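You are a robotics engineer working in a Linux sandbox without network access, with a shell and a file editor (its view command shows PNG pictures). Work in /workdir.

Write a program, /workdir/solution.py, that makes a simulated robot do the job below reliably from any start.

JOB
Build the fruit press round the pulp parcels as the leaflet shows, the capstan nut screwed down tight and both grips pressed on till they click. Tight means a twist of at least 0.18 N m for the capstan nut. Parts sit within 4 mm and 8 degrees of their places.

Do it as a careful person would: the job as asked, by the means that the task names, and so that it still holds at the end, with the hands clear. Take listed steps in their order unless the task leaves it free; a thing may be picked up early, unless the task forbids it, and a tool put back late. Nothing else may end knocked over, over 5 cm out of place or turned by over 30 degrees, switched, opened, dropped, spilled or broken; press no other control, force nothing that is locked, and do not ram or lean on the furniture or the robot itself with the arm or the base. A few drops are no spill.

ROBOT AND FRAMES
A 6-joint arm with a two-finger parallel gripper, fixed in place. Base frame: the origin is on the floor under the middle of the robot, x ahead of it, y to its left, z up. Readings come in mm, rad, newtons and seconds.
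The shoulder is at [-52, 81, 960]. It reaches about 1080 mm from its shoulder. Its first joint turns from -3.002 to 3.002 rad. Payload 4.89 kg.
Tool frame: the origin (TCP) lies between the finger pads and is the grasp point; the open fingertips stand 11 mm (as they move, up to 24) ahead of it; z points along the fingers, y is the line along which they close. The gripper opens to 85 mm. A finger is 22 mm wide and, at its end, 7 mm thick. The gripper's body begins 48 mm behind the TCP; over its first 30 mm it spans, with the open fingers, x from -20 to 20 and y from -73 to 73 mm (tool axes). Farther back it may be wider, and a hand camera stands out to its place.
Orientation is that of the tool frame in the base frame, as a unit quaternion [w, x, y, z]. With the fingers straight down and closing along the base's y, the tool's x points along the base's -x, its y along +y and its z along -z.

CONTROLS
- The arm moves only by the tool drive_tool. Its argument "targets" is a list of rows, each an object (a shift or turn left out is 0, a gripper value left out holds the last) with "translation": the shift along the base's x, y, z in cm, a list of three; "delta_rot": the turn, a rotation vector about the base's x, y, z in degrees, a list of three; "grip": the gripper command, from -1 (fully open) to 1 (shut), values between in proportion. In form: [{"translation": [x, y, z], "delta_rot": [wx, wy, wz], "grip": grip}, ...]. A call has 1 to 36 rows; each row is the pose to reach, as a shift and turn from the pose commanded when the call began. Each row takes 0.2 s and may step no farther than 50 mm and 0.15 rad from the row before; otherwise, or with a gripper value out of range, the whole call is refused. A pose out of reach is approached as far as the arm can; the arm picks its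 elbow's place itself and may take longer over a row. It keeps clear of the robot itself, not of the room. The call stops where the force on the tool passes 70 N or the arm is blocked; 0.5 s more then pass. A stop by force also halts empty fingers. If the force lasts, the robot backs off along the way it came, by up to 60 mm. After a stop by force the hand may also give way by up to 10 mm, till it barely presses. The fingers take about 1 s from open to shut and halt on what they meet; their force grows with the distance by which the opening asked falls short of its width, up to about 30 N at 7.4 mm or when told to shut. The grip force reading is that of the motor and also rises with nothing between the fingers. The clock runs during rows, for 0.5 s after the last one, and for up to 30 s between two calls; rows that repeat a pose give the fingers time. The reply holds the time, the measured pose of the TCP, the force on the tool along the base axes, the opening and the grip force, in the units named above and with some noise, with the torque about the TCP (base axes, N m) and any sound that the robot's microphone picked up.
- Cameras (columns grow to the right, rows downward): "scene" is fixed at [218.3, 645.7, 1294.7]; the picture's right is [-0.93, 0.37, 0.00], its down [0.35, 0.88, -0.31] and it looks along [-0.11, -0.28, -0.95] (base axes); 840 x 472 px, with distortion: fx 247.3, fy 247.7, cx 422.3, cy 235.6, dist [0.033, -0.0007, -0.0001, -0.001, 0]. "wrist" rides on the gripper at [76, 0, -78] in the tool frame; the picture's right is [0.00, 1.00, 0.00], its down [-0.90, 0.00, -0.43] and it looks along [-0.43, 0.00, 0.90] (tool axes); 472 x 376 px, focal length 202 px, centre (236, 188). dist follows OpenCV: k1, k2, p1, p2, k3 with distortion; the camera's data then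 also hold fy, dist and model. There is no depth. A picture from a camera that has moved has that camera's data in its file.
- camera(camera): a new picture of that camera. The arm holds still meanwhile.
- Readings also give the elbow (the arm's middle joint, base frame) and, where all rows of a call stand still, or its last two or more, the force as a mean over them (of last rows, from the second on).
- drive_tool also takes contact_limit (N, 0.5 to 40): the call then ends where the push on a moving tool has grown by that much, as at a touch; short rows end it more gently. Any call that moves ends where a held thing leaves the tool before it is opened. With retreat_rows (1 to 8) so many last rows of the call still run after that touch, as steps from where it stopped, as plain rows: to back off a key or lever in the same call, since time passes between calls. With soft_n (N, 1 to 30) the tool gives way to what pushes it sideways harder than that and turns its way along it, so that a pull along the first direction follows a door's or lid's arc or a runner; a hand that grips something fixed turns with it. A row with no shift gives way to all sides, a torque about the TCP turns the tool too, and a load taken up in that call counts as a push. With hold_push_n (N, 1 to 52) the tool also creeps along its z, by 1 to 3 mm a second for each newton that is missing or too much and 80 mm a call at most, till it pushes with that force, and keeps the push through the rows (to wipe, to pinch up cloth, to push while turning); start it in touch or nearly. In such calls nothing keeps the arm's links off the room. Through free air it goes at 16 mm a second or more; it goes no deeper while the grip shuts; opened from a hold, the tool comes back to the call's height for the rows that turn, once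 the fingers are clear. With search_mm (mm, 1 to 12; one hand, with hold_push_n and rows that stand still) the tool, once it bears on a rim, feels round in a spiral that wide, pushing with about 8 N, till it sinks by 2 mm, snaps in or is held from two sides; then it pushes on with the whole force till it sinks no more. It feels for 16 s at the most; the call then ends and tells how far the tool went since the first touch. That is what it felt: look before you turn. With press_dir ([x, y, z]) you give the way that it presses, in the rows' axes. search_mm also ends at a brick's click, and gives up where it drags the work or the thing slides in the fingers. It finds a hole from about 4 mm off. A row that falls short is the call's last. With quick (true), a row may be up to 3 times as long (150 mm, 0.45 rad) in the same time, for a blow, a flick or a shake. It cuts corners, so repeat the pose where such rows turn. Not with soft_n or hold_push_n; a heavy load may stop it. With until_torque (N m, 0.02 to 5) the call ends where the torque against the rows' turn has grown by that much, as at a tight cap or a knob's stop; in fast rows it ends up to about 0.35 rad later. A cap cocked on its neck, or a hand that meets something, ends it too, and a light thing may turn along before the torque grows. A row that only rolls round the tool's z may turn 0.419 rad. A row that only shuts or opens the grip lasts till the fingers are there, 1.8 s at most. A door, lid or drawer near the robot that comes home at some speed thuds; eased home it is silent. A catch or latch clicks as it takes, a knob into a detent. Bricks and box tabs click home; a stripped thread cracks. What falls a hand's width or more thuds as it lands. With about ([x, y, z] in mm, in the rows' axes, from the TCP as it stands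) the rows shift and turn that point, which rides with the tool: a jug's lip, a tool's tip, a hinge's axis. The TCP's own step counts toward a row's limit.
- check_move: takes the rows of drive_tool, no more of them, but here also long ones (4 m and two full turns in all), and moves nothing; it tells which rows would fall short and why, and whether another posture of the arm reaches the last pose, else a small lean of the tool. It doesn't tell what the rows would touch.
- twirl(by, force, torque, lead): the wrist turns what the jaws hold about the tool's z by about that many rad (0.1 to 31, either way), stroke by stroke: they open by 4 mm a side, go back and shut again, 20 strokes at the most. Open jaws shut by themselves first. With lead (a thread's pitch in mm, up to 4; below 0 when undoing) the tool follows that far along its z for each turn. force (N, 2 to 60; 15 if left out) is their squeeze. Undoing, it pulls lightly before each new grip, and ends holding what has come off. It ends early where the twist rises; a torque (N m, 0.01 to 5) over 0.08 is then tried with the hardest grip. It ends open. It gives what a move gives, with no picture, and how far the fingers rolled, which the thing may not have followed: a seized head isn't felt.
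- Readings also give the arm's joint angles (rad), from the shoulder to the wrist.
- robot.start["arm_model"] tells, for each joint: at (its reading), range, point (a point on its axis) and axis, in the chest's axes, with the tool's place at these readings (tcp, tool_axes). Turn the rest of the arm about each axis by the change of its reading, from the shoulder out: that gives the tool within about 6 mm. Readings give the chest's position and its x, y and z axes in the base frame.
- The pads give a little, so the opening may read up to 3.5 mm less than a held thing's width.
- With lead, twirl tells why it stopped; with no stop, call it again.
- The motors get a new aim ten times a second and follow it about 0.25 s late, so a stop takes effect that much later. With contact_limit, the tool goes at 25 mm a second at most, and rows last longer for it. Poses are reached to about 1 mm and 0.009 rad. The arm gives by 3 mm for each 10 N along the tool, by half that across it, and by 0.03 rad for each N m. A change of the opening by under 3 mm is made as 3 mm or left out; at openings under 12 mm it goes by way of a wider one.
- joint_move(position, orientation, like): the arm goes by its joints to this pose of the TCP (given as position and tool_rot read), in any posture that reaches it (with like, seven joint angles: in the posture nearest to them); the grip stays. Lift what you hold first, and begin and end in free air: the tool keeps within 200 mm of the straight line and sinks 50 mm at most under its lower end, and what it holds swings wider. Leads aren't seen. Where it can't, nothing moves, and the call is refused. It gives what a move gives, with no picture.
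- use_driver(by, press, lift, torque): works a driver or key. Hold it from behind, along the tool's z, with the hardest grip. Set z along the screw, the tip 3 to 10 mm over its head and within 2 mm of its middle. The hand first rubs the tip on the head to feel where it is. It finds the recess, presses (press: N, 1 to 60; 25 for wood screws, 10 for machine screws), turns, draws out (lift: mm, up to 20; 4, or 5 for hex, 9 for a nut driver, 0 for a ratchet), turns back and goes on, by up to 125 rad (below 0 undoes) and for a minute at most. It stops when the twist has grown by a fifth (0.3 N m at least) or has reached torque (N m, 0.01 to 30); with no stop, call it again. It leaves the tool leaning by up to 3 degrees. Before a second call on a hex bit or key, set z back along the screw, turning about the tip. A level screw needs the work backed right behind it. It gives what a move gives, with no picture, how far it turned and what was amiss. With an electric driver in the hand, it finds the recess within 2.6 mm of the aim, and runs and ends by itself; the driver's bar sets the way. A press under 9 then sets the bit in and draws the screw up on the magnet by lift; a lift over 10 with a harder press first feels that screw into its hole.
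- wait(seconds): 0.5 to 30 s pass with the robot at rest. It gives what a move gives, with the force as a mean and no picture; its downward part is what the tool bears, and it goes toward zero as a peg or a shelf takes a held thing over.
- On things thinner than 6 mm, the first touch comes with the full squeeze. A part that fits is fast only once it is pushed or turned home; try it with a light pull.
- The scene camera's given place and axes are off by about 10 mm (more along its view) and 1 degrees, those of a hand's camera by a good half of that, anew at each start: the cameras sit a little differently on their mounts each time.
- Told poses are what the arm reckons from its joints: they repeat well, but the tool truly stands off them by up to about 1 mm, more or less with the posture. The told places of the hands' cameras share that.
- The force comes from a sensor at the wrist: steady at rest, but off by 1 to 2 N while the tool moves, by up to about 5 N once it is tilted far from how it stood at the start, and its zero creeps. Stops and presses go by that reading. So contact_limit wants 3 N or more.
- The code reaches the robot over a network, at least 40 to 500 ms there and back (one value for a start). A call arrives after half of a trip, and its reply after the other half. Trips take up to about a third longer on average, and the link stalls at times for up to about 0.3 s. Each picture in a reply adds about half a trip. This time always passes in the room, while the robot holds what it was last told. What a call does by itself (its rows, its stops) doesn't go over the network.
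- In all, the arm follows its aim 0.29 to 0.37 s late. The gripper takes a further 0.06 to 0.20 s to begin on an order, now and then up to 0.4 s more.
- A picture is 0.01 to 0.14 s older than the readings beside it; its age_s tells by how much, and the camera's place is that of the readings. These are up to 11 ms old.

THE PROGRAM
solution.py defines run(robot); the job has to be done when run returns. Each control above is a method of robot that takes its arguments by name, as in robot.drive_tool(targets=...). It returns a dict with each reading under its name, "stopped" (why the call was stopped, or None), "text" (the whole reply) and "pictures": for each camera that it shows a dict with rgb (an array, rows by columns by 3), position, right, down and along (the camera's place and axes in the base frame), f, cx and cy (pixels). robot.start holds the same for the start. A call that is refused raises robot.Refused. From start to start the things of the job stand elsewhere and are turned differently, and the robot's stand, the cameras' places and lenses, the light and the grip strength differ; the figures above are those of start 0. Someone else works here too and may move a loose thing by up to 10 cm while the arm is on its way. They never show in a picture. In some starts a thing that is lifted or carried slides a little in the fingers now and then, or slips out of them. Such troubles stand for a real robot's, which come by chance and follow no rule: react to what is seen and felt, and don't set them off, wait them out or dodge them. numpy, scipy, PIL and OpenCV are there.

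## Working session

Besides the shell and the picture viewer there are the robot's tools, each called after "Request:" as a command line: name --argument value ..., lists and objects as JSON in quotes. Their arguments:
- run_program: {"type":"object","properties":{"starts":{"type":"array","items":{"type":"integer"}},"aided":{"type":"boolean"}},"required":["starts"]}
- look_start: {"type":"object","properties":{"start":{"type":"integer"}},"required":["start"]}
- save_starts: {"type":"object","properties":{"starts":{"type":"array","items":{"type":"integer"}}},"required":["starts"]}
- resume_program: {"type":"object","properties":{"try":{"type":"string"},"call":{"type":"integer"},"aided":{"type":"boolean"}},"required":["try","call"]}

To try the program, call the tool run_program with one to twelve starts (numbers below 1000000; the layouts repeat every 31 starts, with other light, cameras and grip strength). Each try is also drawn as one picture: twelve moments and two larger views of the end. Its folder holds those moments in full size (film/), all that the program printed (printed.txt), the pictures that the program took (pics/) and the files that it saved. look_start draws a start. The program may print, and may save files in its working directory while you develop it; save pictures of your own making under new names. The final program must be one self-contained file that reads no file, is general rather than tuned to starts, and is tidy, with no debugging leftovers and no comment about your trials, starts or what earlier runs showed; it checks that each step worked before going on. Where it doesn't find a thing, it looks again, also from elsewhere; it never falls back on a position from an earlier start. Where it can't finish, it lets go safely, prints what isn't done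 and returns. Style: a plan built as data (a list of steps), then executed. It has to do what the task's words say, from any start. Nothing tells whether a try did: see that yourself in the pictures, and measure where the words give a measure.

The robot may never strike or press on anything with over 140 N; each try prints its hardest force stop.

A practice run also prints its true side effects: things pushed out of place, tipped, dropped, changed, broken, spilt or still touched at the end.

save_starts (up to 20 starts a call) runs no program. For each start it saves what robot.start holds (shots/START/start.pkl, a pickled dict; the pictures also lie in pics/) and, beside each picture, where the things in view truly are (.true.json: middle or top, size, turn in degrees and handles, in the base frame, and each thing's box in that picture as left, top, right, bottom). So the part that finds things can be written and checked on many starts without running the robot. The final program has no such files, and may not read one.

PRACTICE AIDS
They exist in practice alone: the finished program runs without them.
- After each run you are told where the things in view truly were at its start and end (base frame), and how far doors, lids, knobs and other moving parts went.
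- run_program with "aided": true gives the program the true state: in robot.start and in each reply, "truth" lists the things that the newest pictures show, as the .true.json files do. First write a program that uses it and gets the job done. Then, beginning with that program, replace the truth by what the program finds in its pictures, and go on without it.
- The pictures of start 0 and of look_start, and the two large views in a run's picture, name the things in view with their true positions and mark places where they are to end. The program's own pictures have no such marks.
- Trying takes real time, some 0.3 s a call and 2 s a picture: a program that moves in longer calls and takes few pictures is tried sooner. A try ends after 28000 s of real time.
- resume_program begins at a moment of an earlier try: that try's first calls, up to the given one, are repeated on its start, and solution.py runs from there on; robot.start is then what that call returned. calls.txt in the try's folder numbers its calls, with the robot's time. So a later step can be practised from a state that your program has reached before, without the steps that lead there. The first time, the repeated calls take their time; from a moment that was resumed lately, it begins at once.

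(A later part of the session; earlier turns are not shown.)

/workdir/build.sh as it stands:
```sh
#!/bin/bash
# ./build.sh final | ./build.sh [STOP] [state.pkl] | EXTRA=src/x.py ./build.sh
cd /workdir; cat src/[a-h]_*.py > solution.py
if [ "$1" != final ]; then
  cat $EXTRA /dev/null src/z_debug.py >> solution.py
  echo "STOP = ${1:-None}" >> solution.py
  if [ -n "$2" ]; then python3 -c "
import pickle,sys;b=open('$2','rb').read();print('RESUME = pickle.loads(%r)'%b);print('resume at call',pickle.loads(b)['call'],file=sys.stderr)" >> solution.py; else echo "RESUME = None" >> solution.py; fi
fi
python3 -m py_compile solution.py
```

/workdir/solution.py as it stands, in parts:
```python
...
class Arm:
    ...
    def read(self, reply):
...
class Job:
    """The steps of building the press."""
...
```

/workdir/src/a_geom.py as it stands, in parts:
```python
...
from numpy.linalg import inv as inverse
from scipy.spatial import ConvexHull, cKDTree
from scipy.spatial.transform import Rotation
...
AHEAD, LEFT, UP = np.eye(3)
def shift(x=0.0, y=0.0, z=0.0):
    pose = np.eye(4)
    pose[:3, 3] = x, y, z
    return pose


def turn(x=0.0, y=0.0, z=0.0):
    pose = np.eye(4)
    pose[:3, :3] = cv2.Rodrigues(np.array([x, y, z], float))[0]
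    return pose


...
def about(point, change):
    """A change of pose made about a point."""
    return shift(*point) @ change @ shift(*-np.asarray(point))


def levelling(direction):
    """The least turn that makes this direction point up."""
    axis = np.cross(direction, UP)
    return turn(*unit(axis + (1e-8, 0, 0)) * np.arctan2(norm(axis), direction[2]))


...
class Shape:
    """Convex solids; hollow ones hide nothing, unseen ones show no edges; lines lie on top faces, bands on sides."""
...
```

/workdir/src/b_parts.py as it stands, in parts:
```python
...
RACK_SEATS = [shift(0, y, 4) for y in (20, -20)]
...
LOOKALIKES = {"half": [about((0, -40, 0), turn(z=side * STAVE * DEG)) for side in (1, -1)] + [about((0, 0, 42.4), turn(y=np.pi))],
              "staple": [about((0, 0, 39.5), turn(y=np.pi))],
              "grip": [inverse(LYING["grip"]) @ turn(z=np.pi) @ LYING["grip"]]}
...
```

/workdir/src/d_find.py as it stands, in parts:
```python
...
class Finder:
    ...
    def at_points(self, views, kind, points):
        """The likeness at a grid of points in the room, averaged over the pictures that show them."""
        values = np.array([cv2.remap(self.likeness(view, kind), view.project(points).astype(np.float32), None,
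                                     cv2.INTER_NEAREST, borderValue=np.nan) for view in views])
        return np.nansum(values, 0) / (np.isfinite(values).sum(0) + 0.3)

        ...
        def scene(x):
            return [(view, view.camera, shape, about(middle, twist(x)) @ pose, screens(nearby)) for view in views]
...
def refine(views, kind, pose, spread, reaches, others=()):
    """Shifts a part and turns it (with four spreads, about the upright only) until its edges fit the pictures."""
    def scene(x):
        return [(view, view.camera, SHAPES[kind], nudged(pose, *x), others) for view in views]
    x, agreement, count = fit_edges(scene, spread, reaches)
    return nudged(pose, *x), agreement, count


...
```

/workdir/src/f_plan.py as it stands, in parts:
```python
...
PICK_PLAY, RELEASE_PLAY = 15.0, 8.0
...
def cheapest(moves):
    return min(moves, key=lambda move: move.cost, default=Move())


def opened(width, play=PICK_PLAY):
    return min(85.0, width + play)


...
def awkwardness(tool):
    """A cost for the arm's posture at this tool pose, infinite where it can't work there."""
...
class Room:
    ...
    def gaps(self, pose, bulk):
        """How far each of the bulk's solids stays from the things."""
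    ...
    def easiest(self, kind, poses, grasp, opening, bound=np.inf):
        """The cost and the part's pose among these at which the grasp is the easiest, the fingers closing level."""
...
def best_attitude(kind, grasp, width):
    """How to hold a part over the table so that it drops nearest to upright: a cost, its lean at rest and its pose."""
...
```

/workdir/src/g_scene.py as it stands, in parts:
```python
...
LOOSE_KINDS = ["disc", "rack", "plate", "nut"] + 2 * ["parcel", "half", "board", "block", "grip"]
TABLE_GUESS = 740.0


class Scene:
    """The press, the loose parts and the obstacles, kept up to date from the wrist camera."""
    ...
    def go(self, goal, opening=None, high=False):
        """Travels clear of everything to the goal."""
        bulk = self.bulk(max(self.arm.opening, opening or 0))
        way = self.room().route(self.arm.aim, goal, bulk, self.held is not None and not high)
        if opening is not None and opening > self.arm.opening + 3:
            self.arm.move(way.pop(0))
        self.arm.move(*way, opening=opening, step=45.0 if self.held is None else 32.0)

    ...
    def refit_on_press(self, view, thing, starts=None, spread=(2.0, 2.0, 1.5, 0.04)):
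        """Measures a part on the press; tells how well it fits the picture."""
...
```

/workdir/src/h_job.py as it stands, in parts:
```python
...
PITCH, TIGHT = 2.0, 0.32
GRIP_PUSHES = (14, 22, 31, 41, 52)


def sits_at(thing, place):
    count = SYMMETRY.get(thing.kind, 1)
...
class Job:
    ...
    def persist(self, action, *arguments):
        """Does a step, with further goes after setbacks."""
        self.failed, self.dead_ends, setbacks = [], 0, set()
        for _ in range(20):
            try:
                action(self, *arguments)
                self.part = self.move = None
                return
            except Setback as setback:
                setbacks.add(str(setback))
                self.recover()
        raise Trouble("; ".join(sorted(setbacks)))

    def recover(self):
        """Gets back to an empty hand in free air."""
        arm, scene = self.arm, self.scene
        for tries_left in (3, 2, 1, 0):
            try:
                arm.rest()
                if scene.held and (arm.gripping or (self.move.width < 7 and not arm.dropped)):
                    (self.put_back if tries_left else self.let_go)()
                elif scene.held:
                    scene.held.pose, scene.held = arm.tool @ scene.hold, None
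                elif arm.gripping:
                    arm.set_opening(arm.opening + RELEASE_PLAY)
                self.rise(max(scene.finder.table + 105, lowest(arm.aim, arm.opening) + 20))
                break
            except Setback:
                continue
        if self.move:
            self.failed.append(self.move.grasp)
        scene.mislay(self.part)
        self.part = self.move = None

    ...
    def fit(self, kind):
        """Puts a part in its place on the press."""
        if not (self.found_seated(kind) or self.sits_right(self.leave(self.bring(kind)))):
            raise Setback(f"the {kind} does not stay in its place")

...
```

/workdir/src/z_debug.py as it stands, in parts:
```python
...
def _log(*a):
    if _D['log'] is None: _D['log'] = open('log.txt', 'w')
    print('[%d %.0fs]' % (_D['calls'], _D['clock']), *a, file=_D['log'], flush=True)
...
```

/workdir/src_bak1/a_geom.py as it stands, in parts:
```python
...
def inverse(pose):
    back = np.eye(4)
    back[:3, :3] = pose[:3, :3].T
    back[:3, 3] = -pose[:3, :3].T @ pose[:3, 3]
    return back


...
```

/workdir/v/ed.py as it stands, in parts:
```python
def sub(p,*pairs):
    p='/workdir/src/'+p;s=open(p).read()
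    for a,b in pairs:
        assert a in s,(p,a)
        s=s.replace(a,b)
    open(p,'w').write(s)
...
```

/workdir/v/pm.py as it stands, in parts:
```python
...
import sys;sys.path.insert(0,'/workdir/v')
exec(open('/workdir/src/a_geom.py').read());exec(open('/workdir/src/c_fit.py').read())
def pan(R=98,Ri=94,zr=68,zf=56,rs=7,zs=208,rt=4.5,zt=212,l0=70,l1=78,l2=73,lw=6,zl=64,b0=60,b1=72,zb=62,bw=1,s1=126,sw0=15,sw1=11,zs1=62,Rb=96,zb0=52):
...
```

```bash
cd /workdir; cat src/d_find.py
```

```text
# ---------------------------------------------------------------- finding parts in pictures

class Thing:
    """Something on the table or on the press, with the pose it is believed to have and the place it was fitted to."""

    def __init__(self, kind, pose, score=1.0):
        self.kind, self.pose, self.score = kind, pose, score
        self.shape, self.place = SHAPES[kind], np.eye(4)
        self.confirmed = False  # whether a search has found it just where it was believed to be

    @property
    def middle(self):
        return apply(self.pose, self.shape.middle)

    @property
    def top(self):
        return apply(self.pose, self.shape.hull)[:, 2].max()

    @property
    def bottom(self):
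        return apply(self.pose, self.shape.hull)[:, 2].min()

    @property
    def lean(self):
        """How far the part is tipped from the way it is laid out."""
        return np.arccos(min(1.0, self.pose[2, :3] @ lying(self.kind)[2, :3]))


def screens(things):
    return [(thing.shape, thing.pose) for thing in things]


def nudged(pose, dx, dy, dz, yaw, roll=0.0, pitch=0.0):
    moved = turn(roll, pitch, yaw) @ pose
    moved[:3, 3] = pose[:3, 3] + (dx, dy, dz)
    return moved


def silhouette(view, solids, pose, corner=(0, 0), size=None):
    mask = np.zeros(view.rgb.shape[:2] if size is None else (size, size), np.float32)
    for solid in solids:
        outline = np.clip(view.project(apply(pose, solid)) - corner, -4000, 4000)
        cv2.fillConvexPoly(mask, cv2.convexHull((outline * 8).astype(np.int32)), 1.0, cv2.LINE_8, 3)
    return mask


def fringe(mask, width):
    return cv2.dilate(mask, cv2.getStructuringElement(cv2.MORPH_ELLIPSE, (2 * width + 1,) * 2)) - mask


def table_tint(view):
    """The commonest nearly grey tint in the picture, as log red/green and log green/blue."""
    logs = np.log(view.rgb[:230].reshape(-1, 3) + 4.0)
    tints = -np.diff(logs[(logs[:, 1] > 4.3) & (logs.max(1) < 5.5)])
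    counts, bins, _ = np.histogram2d(*tints.T, bins=50, range=[(-0.25, 0.25)] * 2)
    peak = np.unravel_index(cv2.GaussianBlur(counts, None, 1.5).argmax(), counts.shape)
    return bins[list(peak)] + 0.005


def resemblance(colour, models):
    return np.max([1 / (1 + ((((colour - mean) / spread) ** 2).sum(-1) / 6) ** 3) for mean, spread in models], 0)


def same_colour(one, other):
    return one in COLOURS and other in COLOURS and resemblance(np.array(COLOURS[one])[:, 0], COLOURS[other]).max() > 0.3


class Finder:
    """Finds parts that rest on the table, by colour, outline and edges."""

    def __init__(self, table, tint):
        self.table, self.tint, self.top = table, tint, faces_of(arc(2000))

    def likeness(self, view, kind):
        """How much each pixel looks like the part, from 0 to 1, and NaN where the hand is in the way."""
        if kind not in view.maps:
            logs = np.log(view.rgb.astype(np.float32) + 4)
            tint = -np.diff(logs) - self.tint.astype(np.float32)
            free = cv2.dilate(silhouette(view, hand_solids(view.opening)[:11], view.tool), np.ones((5, 5))) == 0
            grey = free & (np.abs(tint).max(-1) < 0.06) & (logs[..., 1] > 4.2)
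            light = logs[..., 0] - (np.median(logs[..., 0][grey]) if grey.any() else 5.1)
            if kind == "table":
                like = (np.abs(tint).max(-1) < 0.11) & (light > -1.0)
            elif kind == "edge":
                slope = norm(cv2.morphologyEx(cv2.GaussianBlur(view.tones, None, 0.8), cv2.MORPH_GRADIENT, np.ones((3, 3))))
                like = cv2.GaussianBlur(cv2.dilate(np.clip(slope / 10 - 0.5, 0, 1), np.ones((3, 3))), None, 1.5)
            elif kind == "bore":
                dark = cv2.morphologyEx(light, cv2.MORPH_BLACKHAT, np.ones((21, 21)))
                plain = (np.abs(tint).max(-1) < 0.2) & (light > -0.55) & (dark < 0.15)
                like = np.clip(4 * dark - 0.6, 0, 1) * (cv2.blur(plain.astype(np.float32), (31, 31)) > 0.6)
            elif kind == "disc":
                dots = cv2.morphologyEx(light, cv2.MORPH_BLACKHAT, np.ones((7, 7)))
                plain = (np.abs(cv2.blur(tint, (5, 5)) - (0.04, 0.01)).max(-1) < 0.09) & (cv2.blur(light, (7, 7)) > -0.6)
                like = np.clip(cv2.blur(cv2.dilate(dots, np.ones((7, 7))) * plain, (5, 5)) * 4 - 0.25, 0, 1)
            else:
                view.maps["colour"] = np.dstack([tint, light])
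                like = resemblance(view.maps["colour"], COLOURS[kind])
            view.maps[kind] = np.where(free, like, np.nan).astype(np.float32)
        return view.maps[kind]

    def at_points(self, views, kind, points):
        """The likeness at a grid of points in the room, averaged over the pictures that show them."""
        values = np.array([cv2.remap(self.likeness(view, kind), view.project(points).astype(np.float32), None,
                                     cv2.INTER_NEAREST, borderValue=np.nan) for view in views])
        return np.nansum(values, 0) / (np.isfinite(values).sum(0) + 0.3)

    def grid(self, centre, span, height, cell=3.0):
        steps = np.arange(-span, span, cell)
        x, y = np.meshgrid(centre[0] + steps, centre[1] + steps)
        return np.dstack([x, y, np.full_like(x, self.table + height)])

    def resting(self, kind, point, yaw):
        return shift(point[0], point[1], self.table) @ turn(z=yaw) @ lying(kind)

    def find_top(self, views, centre):
        """Outlines the table top, so that the floor is not taken for a part."""
        points = self.grid(centre, 900, 0, 6.0)
        bare = cv2.morphologyEx((self.at_points(views, "table", points) > 0.6).astype(np.uint8), cv2.MORPH_OPEN, np.ones((5, 5)))
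        _, labels, stats, _ = cv2.connectedComponentsWithStats(bare)
        areas = stats[1:, cv2.CC_STAT_AREA]
        if areas.size:
            # Things may cut the bare top into pieces, so the large ones near the pan count as well as the largest.
            nearby = np.intersect1d(labels[norm(points[..., :2] - centre[:2]) < 320], 1 + np.flatnonzero(areas > 400))
            outline = points[np.isin(labels, [1 + areas.argmax(), *nearby]), :2].astype(np.float32)
            self.top = faces_of(cv2.approxPolyDP(cv2.convexHull(outline), 6, True)[:, 0])

    def likely_spots(self, views, kind, centre, span, count, heights=None, press=None):
        """The places where a patch of the part's colour and size stands out; high ones only by the press, if it is given."""
        extent = np.ptp(apply(lying(kind), SHAPES[kind].corners), axis=0)
        size = 0.11 * np.sqrt(extent[0] * extent[1])
        points, patch = 0.0, -np.inf
        for height in heights or [{"pan": FLOOR, "disc": 3}.get(kind, 0.6 * extent[2])]:
            level = self.grid(centre, span, height)
            borne = depth_outside([self.top], level[..., :2].reshape(-1, 2)).reshape(level.shape[:2]) < 0
            if press is not None and height > 70:
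                borne &= norm(level[..., :2] - press[:2, 3]) < 150
            like = (self.at_points(views, kind, level) * borne).astype(np.float32)
            blob = cv2.GaussianBlur(like, None, size) - cv2.GaussianBlur(like, None, 2.2 * size)
            points, patch = np.where((blob > patch)[..., None], level, points), np.maximum(blob, patch)
        peaks = (patch >= cv2.dilate(patch, np.ones((int(3 * size),) * 2))) & (patch > 0.05)
        peaks &= norm(points[..., :2] - SHOULDER[:2]) < FARTHEST
        return points[peaks][np.argsort(-patch[peaks])][:count]

    def shown(self, view, kind, point):
        """The share of the point's surroundings that the picture shows."""
        around = np.asarray(point) + prism(arc(0.7 * SHAPES[kind].radius, count=13), 0)[None]
        return np.isfinite(cv2.remap(self.likeness(view, kind), view.project(around).astype(np.float32), None,
                                     cv2.INTER_NEAREST, borderValue=np.nan)).mean()

    def best_views(self, views, kind, point, least=0.6):
        """The pictures that show the surroundings of the point, the clearest first."""
        ranked = []
        for view in views:
            ray = view.camera[:3, 3] - point
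            shown = self.shown(view, kind, point)
            if shown > least:
                ranked.append((shown ** 3 * ray[2] / (ray @ ray), view))
        return [view for _, view in sorted(ranked, key=lambda entry: -entry[0])]

    def sweep(self, view, kind, point, height=0.0):
        """Slides and turns the part's outline over the picture near the point; gives the best distinct poses."""
        shape = SHAPES[kind]
        scale = view.focal / norm(view.camera[:3, 3] - point)
        centre = view.project(point).round()
        half, play = int(1.5 * shape.radius * scale) + 8, int((8 + 0.4 * min(shape.radius, 100)) * scale) + 2
        patch = cv2.warpAffine(self.likeness(view, kind), np.c_[np.eye(2), half + play - centre], (2 * (half + play) + 1,) * 2,
                               flags=cv2.INTER_NEAREST, borderValue=np.nan)
        patch = np.nan_to_num(patch, nan=0.3)
        repeats = 1 if kind in LYING else SYMMETRY.get(kind, 1)
        tries = []
        for yaw in np.arange(0, 2 * np.pi / repeats, 10 * DEG if repeats < ROUND else 7):
            pose = raised(self.resting(kind, point, yaw), height)
            mask = silhouette(view, coloured(kind), pose, centre - half, 2 * half + 1)
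            rim = fringe(mask, max(2, int(7 * scale)))
            match = cv2.matchTemplate(patch, mask / (mask.sum() + 1) - rim / (rim.sum() + 1), cv2.TM_CCORR)
            _, score, _, spot = cv2.minMaxLoc(match)
            moved = view.on_level([centre, centre + spot - play], point[2])
            tries.append((score, shift(*moved[1] - moved[0]) @ pose))
        scores = np.array([score for score, _ in tries])
        peaks = np.flatnonzero((scores >= np.roll(scores, 1)) & (scores >= np.roll(scores, -1))
                               & (scores > max(0.25, scores.max() - 0.12)))
        return [tries[i][1] for i in sorted(peaks, key=lambda i: -scores[i])[:3]]

    def contrast(self, view, kind, pose):
        """How much more the inside of the part's outline looks like it than the fringe outside does."""
        if kind == "disc" and (view.camera - pose)[:3, 3] @ pose[:3, 2] < 0:
            kind = "bore"
        like, mask = self.likeness(view, kind), silhouette(view, coloured(kind), pose)
        inner, outer = view.maps.get(("dimmed", kind), like)[mask > 0], like[fringe(mask, 4) > 0]
        return np.subtract(*(np.nansum(some) / (np.isfinite(some).sum() + 1) for some in (inner, outer)))

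    def rated(self, views, kind, pose):
        """The part that fits the pictures near this pose, scored by its edges and its colour."""
        fitted, agreement, _ = refine(views, kind, pose, (8, 8, 0.7, 0.15), (6, 4, 3, 2, 1.5))
        if agreement < 0.6 and SHAPES[kind].radius > 50:
            fitted, agreement, _ = max((fitted, agreement, 0), refine(views, kind, pose, (14, 14, 0.7, 0.2), (15, 12, 9, 6, 3, 1.5)),
                                       key=lambda fit: fit[1])
        contrast = np.mean([self.contrast(view, kind, fitted) for view in views])
        return Thing(kind, fitted, agreement + 0.5 * contrast if agreement > 0.3 and contrast > 0.2 else 0.0)

    def best_fit(self, views, kind, poses):
        """The best scoring part near one of these poses or near a pose that looks like it."""
        best = max((self.rated(views, kind, pose) for pose in poses), key=lambda thing: thing.score)
        for _ in range(3 if best.score else 0):
            rivals = [self.rated(views, kind, best.pose @ change) for change in LOOKALIKES.get(kind, ())]
            rival = max([best] + rivals, key=lambda thing: thing.score)
            if rival is best:
                break
            best = rival
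        return best

    def find(self, views, kind, centre, span, count=9):
        """Everything within the span of the centre that may be such a part, the likeliest first."""
        found = []
        for spot in self.likely_spots(views, kind, centre, span, count):
            chosen = self.best_views(views, kind, spot)[:3]
            poses = self.sweep(chosen[0], kind, spot) if chosen else []
            if poses:
                found.append(self.best_fit(chosen, kind, poses))
        return sorted((thing for thing in found if thing.score > 0.55), key=lambda thing: -thing.score)

    def blank_out(self, view, kind, things):
        """Leaves the known things that have the part's colour out of the picture, and allows for the pan's shade."""
        like, shade = self.likeness(view, kind), silhouette(view, [ring(140, 0)], things[0].pose) > 0
        blank, basket = np.zeros(like.shape, np.uint8), np.zeros(like.shape, bool)
        for thing in things:
            mask = (silhouette(view, thing.shape.solids, thing.pose) > 0) & np.isfinite(like)
            shade &= ~mask
            on_press = thing.kind == "pan" or thing.bottom > self.table + FLOOR - 5
            if on_press and kind == "grip":
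                basket |= mask & (thing.kind in ("half", "board"))
                blank[mask] = thing.kind in ("nut", "grip")
            elif on_press:
                blank[mask] = same_colour(thing.kind, kind)
            elif mask.any() and (thing.kind, kind) != ("holder", "staple"):
                blank[mask] |= thing.kind == "leaflet" or like[mask].mean() > 0.2
        if kind in COLOURS:
            shaded = [(np.multiply(mean, (1.45, 1.25, 1)) - (0, 0, 0.35), spread) for mean, spread in COLOURS[kind]]
            like[shade | basket] = np.maximum(like, resemblance(view.maps["colour"], shaded))[shade | basket]
            like[basket] = np.clip(1.5 * (like - self.likeness(view, "half"))[basket], 0, 1)
        view.maps["dimmed", kind] = like / (1 + blank)
        like[cv2.dilate(blank, np.ones((5, 5))) > 0] = np.nan

    def match_outlines(self, view, kind, point, attitudes):
        """Slides the part's outline in each attitude over the picture; gives the scores and the rays to the best places."""
        shape, solids, half, play = SHAPES[kind], coloured(kind), 30, 14
        zoom = 22 * norm(view.camera[:3, 3] - point) / (view.focal * shape.radius)
        centre = view.project(point)
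        like = cv2.GaussianBlur(np.nan_to_num(self.likeness(view, kind), nan=0.3), None, 0.4 / zoom)
        patch = cv2.warpAffine(like, np.c_[zoom * np.eye(2), half + play - zoom * centre], (2 * (half + play) + 1,) * 2, borderValue=0.3)
        corners = (np.vstack(solids) - shape.middle) @ attitudes[:, :3, :3].transpose(0, 2, 1) + point
        outlines = (8 * np.clip(half + zoom * (view.project(corners) - centre), -500, 500)).astype(np.int32)
        splits, scores, pixels = np.cumsum([len(solid) for solid in solids])[:-1], [], []
        for outline in outlines:
            mask = np.zeros((2 * half + 1,) * 2, np.float32)
            for piece in np.split(outline, splits):
                cv2.fillConvexPoly(mask, cv2.convexHull(piece), 1.0, cv2.LINE_8, 3)
            rim = fringe(mask, 3)
            _, score, _, spot = cv2.minMaxLoc(cv2.matchTemplate(patch, mask / (mask.sum() + 1) - rim / (rim.sum() + 1), cv2.TM_CCORR))
            scores.append(score)
            pixels.append(centre + (np.array(spot) - play) / zoom)
        return np.array(scores), unit(view.on_level(pixels, 0.0) - view.camera[:3, 3])

    def tumbled_poses(self, views, kind, point):
        """Poses near the point, any side up, in which the part's outline matches the pictures; the best first."""
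        shape, rests = SHAPES[kind], rests_of(kind)
        ups = np.vstack([rests, directions(60)])
        if SYMMETRY.get(kind) == ROUND:
            ups = ups[np.unique(np.round(np.arccos(ups[:, 2]) / (10 * DEG)), return_index=True)[1]]
        attitudes = np.array([turn(z=yaw * DEG) @ levelling(up) for up in ups for yaw in range(0, 360, 15)])
        scores, rays = map(np.array, zip(*(self.match_outlines(view, kind, point, attitudes) for view in views)))
        eyes = np.array([view.camera[:3, 3] for view in views])[:, None, :, None]
        across = np.eye(3) - rays[..., None] * rays[..., None, :]
        middles = np.linalg.solve(across.sum(0) + 1e-3 * np.eye(3), (across @ eyes).sum(0) + 1e-3 * point[:, None])
        scores = scores.mean(0) - 0.5 * norm((across @ (middles - eyes))[..., 0]).mean(0) / shape.radius
        poses = []
        for index in np.argsort(-scores)[:150]:
            pose = tidiest(kind, shift(*middles[index, :, 0]) @ attitudes[index] @ shift(*-shape.middle))
            pose = raised(pose, max(0, self.table - apply(pose, shape.hull)[:, 2].min()))
            same = alike(kind, pose)
            if scores[index] > 0.15 and not any(near(one, other, np.inf, 20 * DEG) for one in same for other in poses[:12]):
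                poses.append(pose)
        return poses[:12]

    def upturned_discs(self, views, centre, span):
        """Poses of the disc, its plain side up, that put its bore on a dark spot and its rim on edges; the best first."""
        attitudes = np.array([inverse(levelling(axis)) for axis in directions(700) if axis[2] < -0.2])
        ranked = []
        for spot in self.likely_spots(views, "bore", centre, span, 25, range(28, 110, 8)):
            rims = spot + ring(58.5, 0) @ attitudes[:, :3, :3].transpose(0, 2, 1)
            scores = self.at_points(self.best_views(views, "bore", spot, 0.5)[:3] or views, "edge", rims).mean(1)
            ranked.append((scores.max(), shift(*spot) @ attitudes[scores.argmax()]))
        return [pose for score, pose in sorted(ranked, key=lambda entry: -entry[0])[:4] if score > 0.4]

    def rated_freely(self, views, kind, pose, known, spread=(6, 6, 6, 0.2, 0.2, 0.2), reaches=(8, 6, 4, 3, 2, 1.5)):
        """The part that fits the pictures near this pose, free to tip, scored by its edges and its colour."""
        shape = SHAPES[kind]
        middle = apply(pose, shape.middle)
        nearby = [other for other in known if norm(other.middle - middle) < other.shape.radius + shape.radius + 50]

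        def scene(x):
            return [(view, view.camera, shape, about(middle, twist(x)) @ pose, screens(nearby)) for view in views]
        x, agreement, _ = fit_edges(scene, spread, reaches)
        pose = about(middle, twist(x)) @ pose
        contrast = np.average([self.contrast(view, kind, pose) for view in views],
                              weights=[1 + len(view.visible(shape, pose, screens(nearby))) for view in views])
        thing = Thing(kind, pose)
        buried = sum((depth_outside(other.shape.faces, apply(inverse(other.pose) @ pose, shape.core[:300])) < 0).mean()
                     for other in nearby)
        sunk = max(0, self.table - 2 - thing.bottom) + 50 * max(0, buried - 0.2)
        in_pan = apply(inverse(known[0].pose) @ pose, shape.hull)
        heights = in_pan[norm(in_pan[:, :2]) < 92, 2] - FLOOR
        sunk += max(0, min(heights.max(initial=0), -3 - heights.min(initial=0)))
        at_rest = thing.bottom < self.table + 6 and (rests_of(kind) @ pose[2, :3]).max() > np.cos(15 * DEG)
        steady = at_rest or any(touch(thing, other) for other in nearby)
        thing.score = agreement + 0.5 * contrast - 0.03 * sunk - (0 if steady else 0.25) if contrast > 0.15 else 0.0
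        return thing

    def find_fallen(self, views, kind, centre, span, known, places=()):
        """The likeliest such part round the centre or near the places, whichever way it lies and whatever it lies on."""
        for view in views:
            self.blank_out(view, kind, known)
        found = [Thing(kind, np.eye(4), 0.0)]
        for place in places:
            middle, height = apply(place, SHAPES[kind].middle), place[2, 3] + 4 - self.table
            swept = [pose for view in views for pose in self.sweep(view, kind, middle, height)]
            found += [self.rated_freely(views, kind, pose, known) for pose in [place, raised(place, 8)] + swept]
        found += [self.rated_freely(self.best_views(views, kind, thing.middle, 0.2)[:3], kind, thing.pose, known)
                  for thing in self.find(views, kind, centre, span, 3) if kind != "staple"]
        if kind == "disc":
            found += [self.rated_freely(views, kind, pose, known) for pose in self.upturned_discs(views, centre, span)]
        for spot in self.likely_spots(views, kind, centre, span, 4, (6, 20, 40, 65, 95, 125, 150, 175, 200), known[0].pose):
            chosen = self.best_views(views, kind, spot, 0.2)[:3]
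            if len(chosen) > 1 and max(thing.score for thing in found) < 0.95:
                found += [self.rated_freely(chosen, kind, pose, known) for pose in self.tumbled_poses(chosen, kind, spot)]
        best = max(found, key=lambda thing: thing.score)
        for _ in range(3 if best.score else 0):
            rivals = [self.rated_freely(views, kind, best.pose @ change, known) for change in [np.eye(4), *LOOKALIKES.get(kind, ())]]
            best = max([best] + rivals, key=lambda thing: thing.score)
        best.pose = tidiest(kind, best.pose)
        if best.score and best.lean < 12 * DEG:
            level = about(best.middle, levelling(best.pose[:3, :3] @ lying(kind)[2, :3])) @ best.pose
            level = self.rated_freely(views, kind, level, known, (3, 3, 3, 1e-6, 1e-6, 0.1), (4, 3, 2, 1.5))
            best = level if level.score > best.score - 0.08 else best
        if best.bottom < self.table + 2.5:
            best.pose = raised(best.pose, self.table - best.bottom)
        return best

    def find_leaflet(self, views, pan):
        """The leaflet's stand behind the pan, told by its three rows of four drawings."""
        out = bearing(pan[:3, 3])
        centre = pan[:3, 3] + 250 * np.array([np.cos(out), np.sin(out), 0])
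        rows = [(back, cv2.GaussianBlur(self.at_points(views, "leaflet", self.grid(centre, 600, height, 6.0)), None, 1.5))
                for back, height in ((22, 41), (64, 119), (105, 195))]
        best = (0.2, None)
        for yaw in out + np.arange(-60, 61, 3) * DEG:
            total = np.zeros((100, 100))
            for back, like in rows:
                for side in range(-4, 5):
                    x, y = 50 + np.round(turn(z=yaw)[:2, :2] @ (back, 52.5 * side) / 6).astype(int)
                    total += like[y:y + 100, x:x + 100] * (1 / 12 if side % 2 else -1 / 15)
            if total.max() > best[0]:
                y, x = np.unravel_index(total.argmax(), total.shape)
                best = (total.max(), self.resting("leaflet", centre + (6 * x - 300, 6 * y - 300, 0), yaw))
        return None if best[1] is None else Thing("leaflet", best[1], best[0])


def refine(views, kind, pose, spread, reaches, others=()):
    """Shifts a part and turns it (with four spreads, about the upright only) until its edges fit the pictures."""
    def scene(x):
        return [(view, view.camera, SHAPES[kind], nudged(pose, *x), others) for view in views]
    x, agreement, count = fit_edges(scene, spread, reaches)
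    return nudged(pose, *x), agreement, count


def touch(one, other):
    """Whether two things are so close that one may be resting on the other."""
    return other.shape.skin_tree.query(apply(inverse(other.pose) @ one.pose, one.shape.skin[::2]))[0].min() < 7


def overlap(one, other):
    """Whether two things would take up the same room."""
    if norm(one.middle - other.middle) > one.shape.radius + other.shape.radius:
        return False
    return any((depth_outside(a.shape.faces, apply(inverse(a.pose) @ b.pose, b.shape.skin[::3])) < -1.5).mean() > 0.03
               for a, b in ((one, other), (other, one))) or norm(one.middle - other.middle) < 12


def choose(candidates, wanted, known):
    """Picks the best candidates, as many of each kind as are wanted, that leave room for each other."""
    chosen = []
    for thing in sorted(candidates, key=lambda thing: -thing.score):
        if (sum(other.kind == thing.kind for other in chosen) < wanted.count(thing.kind)
                and not any(overlap(thing, other) for other in known + chosen)):
            chosen.append(thing)
    return chosen
```

```bash
cd /workdir; rm -rf src_bak10; cp -r src src_bak10; ./build.sh final; python3 - <<'E'
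import ast,re,collections
src=open('/workdir/solution.py').read()
t=ast.parse(src)
loads=collections.Counter()
for n in ast.walk(t):
    if isinstance(n,ast.Name) and isinstance(n.ctx,ast.Load): loads[n.id]+=1
    if isinstance(n,ast.Attribute) and isinstance(n.ctx,ast.Load): loads[n.attr]+=1
defs=set()
for n in ast.walk(t):
    if isinstance(n,(ast.FunctionDef,ast.ClassDef)): defs.add(n.name)
    if isinstance(n,ast.Name) and isinstance(n.ctx,ast.Store): defs.add(n.id)
    if isinstance(n,ast.Attribute) and isinstance(n.ctx,ast.Store): defs.add(n.attr)
    if isinstance(n,ast.alias): defs.add(n.asname or n.name)
print('unused',[d for d in defs if not loads[d]])
# unused locals/args
for f in ast.walk(t):
    if isinstance(f,ast.FunctionDef):
        l={n.id for n in ast.walk(f) if isinstance(n,ast.Name) and isinstance(n.ctx,ast.Load)}
        s={n.id for n in ast.walk(f) if isinstance(n,ast.Name) and isinstance(n.ctx,ast.Store)}|{a.arg for a in f.args.args}
        u=s-l-{'_','self'}
        if u: print(f.name,u)
L=src.split('\n'); print(len(L), collections.Counter(min(len(l)//10*10,150) for l in L if len(l)>=120))
print([ (i+1,len(l)) for i,l in enumerate(L) if len(l)>130])
E
grep -n "#" solution.py | cut -c1-150
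```

```text
unused ['_', '__init__']
2333 Counter({120: 52, 130: 13})
[(347, 133), (721, 133), (775, 137), (784, 134), (863, 133), (1436, 138), (1445, 134), (1520, 131), (1633, 133), (1789, 132)]
13:# ---------------------------------------------------------------- poses (4 x 4, mm and rad)
91:# ---------------------------------------------------------------- shapes made of convex solids
247:# ---------------------------------------------------------------- the parts, each in its own frame
331:# How many times a part looks the same in a turn about its z axis; round ones count as ROUND.
334:# How a part lies on the table where it does not stand on its base.
336:# Turns that put another face up and still leave a part the same.
339:# Changes of pose that leave a part's outline much the same.
343:# Colours as (mean, spread) of log red/green, log green/blue and log red, all relative to the table top.
346:# Brass takes on the colour of what it mirrors: the room, the floor or the pan.
400:# The kind of part that carries a part, its places in that frame, the stations on its way down as (outward, upward)
401:# offsets, and the height over its place under which it counts as having gone in.
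416:# ---------------------------------------------------------------- fitting shapes to pictures
526:# ---------------------------------------------------------------- finding parts in pictures
534:        self.confirmed = False  # whether a search has found it just where it was believed to be
647:            # Things may cut the bare top into pieces, so the large ones near the pan count as well as the largest.
924:# ---------------------------------------------------------------- the arm
1132:# ---------------------------------------------------------------- grasps and free room
1139:# Where a part is held: its width there, the lowest and highest level for the pads, and the places with their costs.
1151:# Where a part that has fallen can be pinched: a point between the pads, the closing direction and the width.
1166:# The middle of the pads in the tool frame, and the same with z along the camera's line of sight.
1171:# The room that each solid of the hand would like to have, and the least that the pads get on the table and on the press.
1180:# A way to handle a part: the hand comes from the offset back, takes it at source @ grasp, draws it free by the offset
1181:# out and brings it to the target.
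1229:        # A grip is best measured at a slant: side on, its distance is in doubt, and end on, its foot hardly shows.
1428:# ---------------------------------------------------------------- ways to move a part
1481:    # A part that rests on the lower finger rolls off it, unless its weight is in line with the finger and its foot.
1542:# ---------------------------------------------------------------- what the robot knows of the table
1592:    # The press
1701:    # The loose parts
1723:        # A part that is still missing may lie next to one of its own colour.
1837:    # The part in the hand
1841:        # The outline of a small part tells little, so it takes more to believe that it has moved.
1858:            # It has not slid, so the grasp tells its distance and pitch better than the picture does.
1875:# ---------------------------------------------------------------- the job
1878:# Offsets along and across the camera's line of sight for the goes at lowering a part into its place.
1908:        self.part = None  # the part being worked on, whose pose is in doubt after a setback
1909:        self.move = None  # the move being made
1910:        self.failed = []  # the grasps of this step that did not get the part into its place
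1911:        self.dead_ends = 0  # how often in this step no grasp was found, so that the part had to be measured anew
1947:    # Planning
1960:        # The far staple or grip goes first, as its place leaves the hand fewer ways to come.
2012:    # Handling
2115:    # Fitting
2123:        pushable = kind != "grip"  # a grip would only tip in the fingers
2225:    # The steps
```

```bash
cd /workdir; cat v/ed.py; awk 'length>126 {print FILENAME":"FNR": "$0}' src/[a-h]_*.py
```

```text
def sub(p,*pairs):
    p='/workdir/src/'+p;s=open(p).read()
    for a,b in pairs:
        assert a in s,(p,a)
        s=s.replace(a,b)
    open(p,'w').write(s)
def between(p,a,b,new):
    p='/workdir/src/'+p;s=open(p).read();i=s.index(a);j=s.index(b,i) if b else len(s);open(p,'w').write(s[:i]+new+s[j:])
src/b_parts.py:85: SHAPES["leaflet"] = Shape([np.array([(x, y, z) for y in (-217, 217) for x, z in ((0, 0), (147, 273), (190, 0))], float)], step=9)
src/b_parts.py:96: LOOKALIKES = {"half": [about((0, -40, 0), turn(z=side * STAVE * DEG)) for side in (1, -1)] + [about((0, 0, 42.4), turn(y=np.pi))],
src/b_parts.py:103: BRASS = [((0.29, 1.12, -0.05), (0.11, 0.19, 0.32)), ((0.55, 1.7, -0.2), (0.12, 0.25, 0.32)), ((1.4, 1.15, -0.9), (0.35, 0.16, 0.35))]
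src/d_find.py:120:         bare = cv2.morphologyEx((self.at_points(views, "table", points) > 0.6).astype(np.uint8), cv2.MORPH_OPEN, np.ones((5, 5)))
src/d_find.py:168:         patch = cv2.warpAffine(self.likeness(view, kind), np.c_[np.eye(2), half + play - centre], (2 * (half + play) + 1,) * 2,
src/d_find.py:198:             fitted, agreement, _ = max((fitted, agreement, 0), refine(views, kind, pose, (14, 14, 0.7, 0.2), (15, 12, 9, 6, 3, 1.5)),
src/d_find.py:252:         patch = cv2.warpAffine(like, np.c_[zoom * np.eye(2), half + play - zoom * centre], (2 * (half + play) + 1,) * 2, borderValue=0.3)
src/d_find.py:261:             _, score, _, spot = cv2.minMaxLoc(cv2.matchTemplate(patch, mask / (mask.sum() + 1) - rim / (rim.sum() + 1), cv2.TM_CCORR))
src/d_find.py:340:             rivals = [self.rated_freely(views, kind, best.pose @ change, known) for change in [np.eye(4), *LOOKALIKES.get(kind, ())]]
src/f_plan.py:30:     + [((x, y, 5.7), UP, 11.5) for x, y in ((0, 21), (25, -20), (-25, -20), (46, -20), (-46, -20))] + [((0, 0, 17.5), UP, 35.0)],
src/f_plan.py:120:             tool = shift(*point) @ inverse(levelling(side * closing)) @ turn(x=np.pi / 2) @ turn(y=angle) @ shift(z=deep - tip)
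src/f_plan.py:127:                 grasps.append((cost + max(0, 10 - inset) / 4, inverse(thing.pose) @ tool @ shift(y=(low + high) / 2), high - low))
src/f_plan.py:238:             if any(self.gaps(given @ at, bulk).min() < min(4, self.gaps(straight @ at, bulk).min() - 1) for at, bulk in bulks):
src/f_plan.py:307:             leaving, target = room.easiest(thing.kind, targets or [source], grasp, opened(width, RELEASE_PLAY), best.cost - cost - taking)
src/f_plan.py:316:     onward = [entry for entry in onward if room.easiest(thing.kind, targets, entry[1], opened(entry[2], RELEASE_PLAY))[1] is not None]
src/f_plan.py:391:             leaving = min(awkwardness(pose @ grasp) for pose in targets) if targets else best_attitude(thing.kind, grasp, width)[0]
src/g_scene.py:46:         for distance, elevation, yaw in itertools.product((near, near + 70, near + 150), (steep, 55, 45), (0, 30, -30, 70, -70)):
src/g_scene.py:94:         for yaw, elevation, distance in ((0, 45, 290), (-80, 62, 260), (-160, 75, 260), (0, 88, 260), (140, 72, 260), (70, 58, 260)):
src/g_scene.py:250:         seats = [thing.pose @ seat for thing in self.obstacles if (thing.kind, kind) == ("holder", "staple") for seat in RACK_SEATS]
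src/h_job.py:98:             yield cheapest(best_detour(room, thing, some, room.free_spots(kind), targets, flat) for thing, room, some in pinches)
src/h_job.py:100:             yield cheapest(best_detour(room, thing, grasps, room.free_spots(kind), targets, seating) for thing, room in standing)
src/h_job.py:104:         yield cheapest(best_pinch(room, thing, self.wary(pinches_of(thing, room.table, depths=(4, 0)))) for thing, room in rooms)
src/h_job.py:110:         others = [other for other in scene.loose if other is not wanted and other.kind != "staple" and other.lean < SLIGHT_LEAN]
src/h_job.py:328:             agreement = scene.refit_on_press(view, thing, [place] + [place @ change for change in LOOKALIKES.get(thing.kind, ())])
```

```bash
cd /workdir/v; cat > tidy1.py <<'E'
from ed import *
sub('b_parts.py',
('''SHAPES["leaflet"] = Shape([np.array([(x, y, z) for y in (-217, 217) for x, z in ((0, 0), (147, 273), (190, 0))], float)], step=9)''',
'''SHAPES["leaflet"] = Shape([np.array([(x, y, z) for y in (-217, 217) for x, z in ((0, 0), (147, 273), (190, 0))], float)],
                          step=9)'''),
('''for side in (1, -1)] + [about((0, 0, 42.4), turn(y=np.pi))],''','''for side in (1, -1)]
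              + [about((0, 0, 42.4), turn(y=np.pi))],'''),
('''BRASS = [((0.29, 1.12, -0.05), (0.11, 0.19, 0.32)), ((0.55, 1.7, -0.2), (0.12, 0.25, 0.32)), ((1.4''',
'''BRASS = [((0.29, 1.12, -0.05), (0.11, 0.19, 0.32)),
         ((0.55, 1.7, -0.2), (0.12, 0.25, 0.32)),
         ((1.4'''))
sub('d_find.py',
('''        bare = cv2.morphologyEx((self.at_points(views, "table", points) > 0.6).astype(np.uint8), cv2.MORPH_OPEN, np.ones((5, 5)))
''','''        bare = (self.at_points(views, "table", points) > 0.6).astype(np.uint8)
        bare = cv2.morphologyEx(bare, cv2.MORPH_OPEN, np.ones((5, 5)))
'''),
('''np.c_[np.eye(2), half + play - centre], (2 * (half + play) + 1,) * 2,
                               flags=''','''np.c_[np.eye(2), half + play - centre],
                               (2 * (half + play) + 1,) * 2, flags='''),
('''            fitted, agreement, _ = max((fitted, agreement, 0), refine(views, kind, pose, (14, 14, 0.7, 0.2), (15, 12, 9, 6, 3, 1.5)),
                                       key=lambda fit: fit[1])
''','''            wider = refine(views, kind, pose, (14, 14, 0.7, 0.2), (15, 12, 9, 6, 3, 1.5))
            fitted, agreement, _ = max((fitted, agreement, 0), wider, key=lambda fit: fit[1])
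'''),
('''half + play - zoom * centre], (2 * (half + play) + 1,) * 2, borderValue=0.3)''','''half + play - zoom * centre], (2 * (half + play) + 1,) * 2,
                               borderValue=0.3)'''),
('''            _, score, _, spot = cv2.minMaxLoc(cv2.matchTemplate(patch, mask / (mask.sum() + 1) - rim / (rim.sum() + 1), cv2.TM_CCORR))
''','''            match = cv2.matchTemplate(patch, mask / (mask.sum() + 1) - rim / (rim.sum() + 1), cv2.TM_CCORR)
            _, score, _, spot = cv2.minMaxLoc(match)
'''),
('''best.pose @ change, known) for change in [np.eye(4), *LOOKALIKES.get(kind, ())]]''','''best.pose @ change, known)
                      for change in [np.eye(4), *LOOKALIKES.get(kind, ())]]'''))
sub('f_plan.py',
('''(46, -20), (-46, -20))] + [((0, 0, 17.5), UP, 35.0)],''','''(46, -20), (-46, -20))]
    + [((0, 0, 17.5), UP, 35.0)],'''),
('''            tool = shift(*point) @ inverse(levelling(side * closing)) @ turn(x=np.pi / 2) @ turn(y=angle) @ shift(z=deep - tip)
''','''            attitude = inverse(levelling(side * closing)) @ turn(x=np.pi / 2) @ turn(y=angle)
            tool = shift(*point) @ attitude @ shift(z=deep - tip)
'''),
('''                grasps.append((cost + max(0, 10 - inset) / 4, inverse(thing.pose) @ tool @ shift(y=(low + high) / 2), high - low))
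''','''                grasp = inverse(thing.pose) @ tool @ shift(y=(low + high) / 2)
                grasps.append((cost + max(0, 10 - inset) / 4, grasp, high - low))
'''),
('''self.gaps(straight @ at, bulk).min() - 1) for at, bulk in bulks):''','''self.gaps(straight @ at, bulk).min() - 1)
                   for at, bulk in bulks):'''),
('''grasp, opened(width, RELEASE_PLAY), best.cost - cost - taking)''','''grasp, opened(width, RELEASE_PLAY),
                                           best.cost - cost - taking)'''),
('''    onward = [entry for entry in onward if room.easiest(''','''    onward = [entry for entry in onward
              if room.easiest('''),
('''            leaving = min(awkwardness(pose @ grasp) for pose in targets) if targets else best_attitude(thing.kind, grasp, width)[0]
''','''            leaving = (min(awkwardness(pose @ grasp) for pose in targets) if targets
                       else best_attitude(thing.kind, grasp, width)[0])
'''))
sub('g_scene.py',
('''        for distance, elevation, yaw in itertools.product((near, near + 70, near + 150), (steep, 55, 45), (0, 30, -30, 70, -70)):
''','''        distances = near, near + 70, near + 150
        for distance, elevation, yaw in itertools.product(distances, (steep, 55, 45), (0, 30, -30, 70, -70)):
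'''),
('''        for yaw, elevation, distance in ((0, 45, 290), (-80, 62, 260), (-160, 75, 260), (0, 88, 260), (140, 72, 260), (70, 58, 260)):
''','''        for yaw, elevation, distance in PAN_VIEWS:
'''),
('''TABLE_GUESS = 740.0
''','''TABLE_GUESS = 740.0
# The camera's yaw, elevation and distance for each picture that the pan is measured from.
PAN_VIEWS = [(0, 45, 290), (-80, 62, 260), (-160, 75, 260), (0, 88, 260), (140, 72, 260), (70, 58, 260)]
'''),
('''== ("holder", "staple") for seat in RACK_SEATS]''','''== ("holder", "staple")
                 for seat in RACK_SEATS]'''))
sub('h_job.py',
('''targets, flat) for thing, room, some in pinches)''','''targets, flat)
                           for thing, room, some in pinches)'''),
('''targets, seating) for thing, room in standing)
        yield cheapest(best_pinch''','''targets, seating)
                           for thing, room in standing)
        yield cheapest(best_pinch'''),
('''depths=(4, 0)))) for thing, room in rooms)''','''depths=(4, 0))))
                       for thing, room in rooms)'''),
('''        others = [other for other in scene.loose if other is not wanted and''','''        others = [other for other in scene.loose
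                  if other is not wanted and'''),
('''            agreement = scene.refit_on_press(view, thing, [place] + [place @ change for change in LOOKALIKES.get(thing.kind, ())])
''','''            lookalikes = [place @ change for change in LOOKALIKES.get(thing.kind, ())]
            agreement = scene.refit_on_press(view, thing, [place] + lookalikes)
'''),
('''GRIP_PUSHES = (14, 22, 31, 41, 52)
''','''GRIP_PUSHES = (14, 22, 31, 41, 52)
# What a fit or a plan raises on degenerate data; like a setback, it calls for a new look and another go.
MISCALCULATIONS = (ValueError, QhullError, cv2.error)
'''),
('''            except Setback as setback:
                setbacks.add''','''            except (Setback, *MISCALCULATIONS) as setback:
                setbacks.add'''),
('''                break
            except Setback:
                continue''','''                break
            except (Setback, *MISCALCULATIONS):
                continue'''))
sub('a_geom.py',('import ConvexHull, cKDTree','import ConvexHull, QhullError, cKDTree'))
E
python3 tidy1.py; cd ..; python3 -c "import scipy; print(scipy.__version__); from scipy.spatial import QhullError"; sed -n 60,112p src/z_debug.py | cut -c1-200
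```

```text
1.16.1
    _log('recheck', thing.kind, r, _six(inverse(pre[0]) @ thing.pose), 'ag %.2f' % refine([view], thing.kind, thing.pose, (1, 1, .1, .01), (1.5,))[1], 'at', thing.middle.round()); _draw([(view, view.c
def _mv(r, pre, s, kind):
    if pre is None: return time.process_time()
    m = r; T = m.source @ m.grasp
    more = 'w %.0f back %s%s -> %s tilt %.0f lean %.0f' % (m.width, m.back.round(), '' if m.out is m.back else ' out %s' % m.out.round(), 'press' if s.scene.over_press(m.target[:3, 3]) else m.target[:
    _log('move', m.thing.kind, 'lean %.0f cost %.1f tilt %.0f cam %s' % (m.thing.lean / DEG, m.cost, np.arccos(-T[2, 2]) / DEG, 'low' if T[2, 0] < 1e-6 else 'high'), more, 'at', m.thing.middle.round()
def _stock(r, pre, s, *a):
    if pre is None: return time.process_time()
    _log('pan', _six(s.axis), 'mount', _six(s.arm.mount_error), 'stock', *['%s %.2f' % (t.kind, t.score) for t in s.loose + s.obstacles], 'cpu %.0f' % (time.process_time() - pre[0]))
def _say(name):
    def f(r, pre, s, *a, **k):
        if pre is not None: _log(name, *[x for x in a if isinstance(x, (str, float, int))], '->', r if isinstance(r, (bool, float, int, type(None), np.bool_)) else '')
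    return f
_wrap(Scene, 'refit_held', _held); _wrap(Scene, 'refit_press', _press); _wrap(Scene, 'recheck', _re); _wrap(Job, 'choose_move', _mv); _wrap(Scene, 'take_stock', _stock)
for _c, _n in ((Scene, 'seek'), (Scene, 'follow_press'), (Job, 'put_back'), (Job, 'recover'), (Job, 'put_down'), (Job, 'sits_right')): _wrap(_c, _n, _say(_n))
def _ff(r, pre, s, views, kind, *a):
    if pre is None: return time.process_time()
    _log('fallen', kind, 'score %.2f lean %.0f bottom %.1f at' % (r.score, r.lean / DEG, r.bottom - s.table), r.middle.round(), 'up', r.pose[2, :3].round(1), 'cpu %.0f' % (time.process_time() - pre[0]
    if r.score: _draw([(v, v.camera, r.shape, r.pose, ()) for v in views], 'fallen')
_wrap(Finder, 'find_fallen', _ff)
_look = Arm.look; _VM = {}
_PICS = []
def _look2(s):
    _PICS.clear(); v = _look(s); sc = _D['job'].scene if _D['job'] else None
    for _n in range(_D['calls'] - len(_PICS), _D['calls']): _VM[_n + 1] = dict(skip=True)
    _c = _D['calls'] - len(_PICS) + 1 + int(np.argmin(_PICS)); _PICS.clear()
    _VM[_c] = dict(tool=v.tool, opening=v.opening, hold=sc and sc.hold, held=sc and sc.held and sc.held.kind, things=sc and {k: [(t.kind, t.pose) for t in getattr(sc, k)] for k in ('press', 'loose', '
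    pickle.dump(_VM, open('views.pkl', 'wb')); return v
Arm.look = _look2
def _state(job):
    s = job.scene; f = lambda L: [(t.kind, t.pose) for t in L]
    return dict(places=[t.place for t in s.press], press=f(s.press), loose=f(s.loose), obstacles=f(s.obstacles), area=s.area, footprint=s.footprint, table=s.finder.table, tint=s.finder.tint, top=s.fin
def _restore(job, d):
    s = job.scene; s.area, s.footprint, s.finder = d['area'], d['footprint'], Finder(d['table'], d['tint'])
    s.finder.top = d['top']
    for k in ('press', 'loose', 'obstacles'): setattr(s, k, [Thing(*t) for t in d[k]])
    for t, p in zip(s.press, d.get('places', ())): t.place = p
    job.arm.mounts, job.arm.mount_error, job.arm.aim, job.arm.doubt = d['mounts'], d['err'], d['aim'], .2
_run = run
def run(robot):
    global PLAN
    R = _R(robot); t0 = time.time(); first = 0
    def stepper(i, name, action):
        def f(job, *a):
            _D['job'] = job; _D['stepname'] = name
            if RESUME and i == RESUME['step'] and not job.scene.press: _restore(job, RESUME)
            _log('=====', i, name, 'real %.0f cpu %.0f' % (time.time() - t0, time.process_time())); action(job, *a)
            R.wait(seconds=0.5); os.makedirs('state', exist_ok=True); pickle.dump(dict(_state(job), step=i + 1, call=_D['calls']), open('state/%02d.pkl' % (i + 1), 'wb'))
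        return f
    PLAN = [(n, stepper(i, n, f), *a) for i, (n, f, *a) in enumerate(PLAN)][RESUME['step'] if RESUME else 0:STOP]
    if RESUME:
        _D['calls'] = RESUME['call']; R.start = dict(robot.start, pictures=robot.camera(camera='wrist')['pictures']); _D['calls'] += 1
    _run(R); _log('end real %.0f cpu %.0f' % (time.time() - t0, time.process_time()))
```

```bash
cd /workdir; python3 - <<'E'
p='src/z_debug.py';s=open(p).read()
s=s.replace("_run = run\n","""_rec = Job.recover
def _rec2(s):
    import traceback
    if sys.exc_info()[0] and not issubclass(sys.exc_info()[0], Trouble): _log('!!!!! EXC', traceback.format_exc())
    return _rec(s)
Job.recover = _rec2
_run = run
""")
open(p,'w').write(s)
E
cd v; OMP_NUM_THREADS=1 timeout 300 python3 t11.py 3 24 2>&1 | tail -8 | cut -c1-200; cd ..; ./build.sh; tail -3 solution.py
```

```text
3 di+46 c4|pa+28 c5|(via pa+43 sl0 w62 c19)pa-14 c5|ha+38 c4|ha+38 c4|st+0 c3|st+14 c2|bo-28 c9|bo+38 c9|bl+14 c5|(via bl+10 sl10 w27 c16)bl+14 c5|pl+0 c0|nu+0 c0|gr+0 c3|gr+0 c3| 22
24 di+46 c4|pa+28 c5|pa-14 c7|ha+38 c3|(via ha+28 sl0 w10 c10)ha+38 c4|st+14 c2|st+14 c2|bo+28 c9|bo+28 c10|bl+14 c5|bl+28 c7|pl+0 c1|nu+0 c1|gr+0 c3|gr+0 c3| 17
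    _run(R); _log('end real %.0f cpu %.0f' % (time.time() - t0, time.process_time()))
STOP = None
RESUME = None
```

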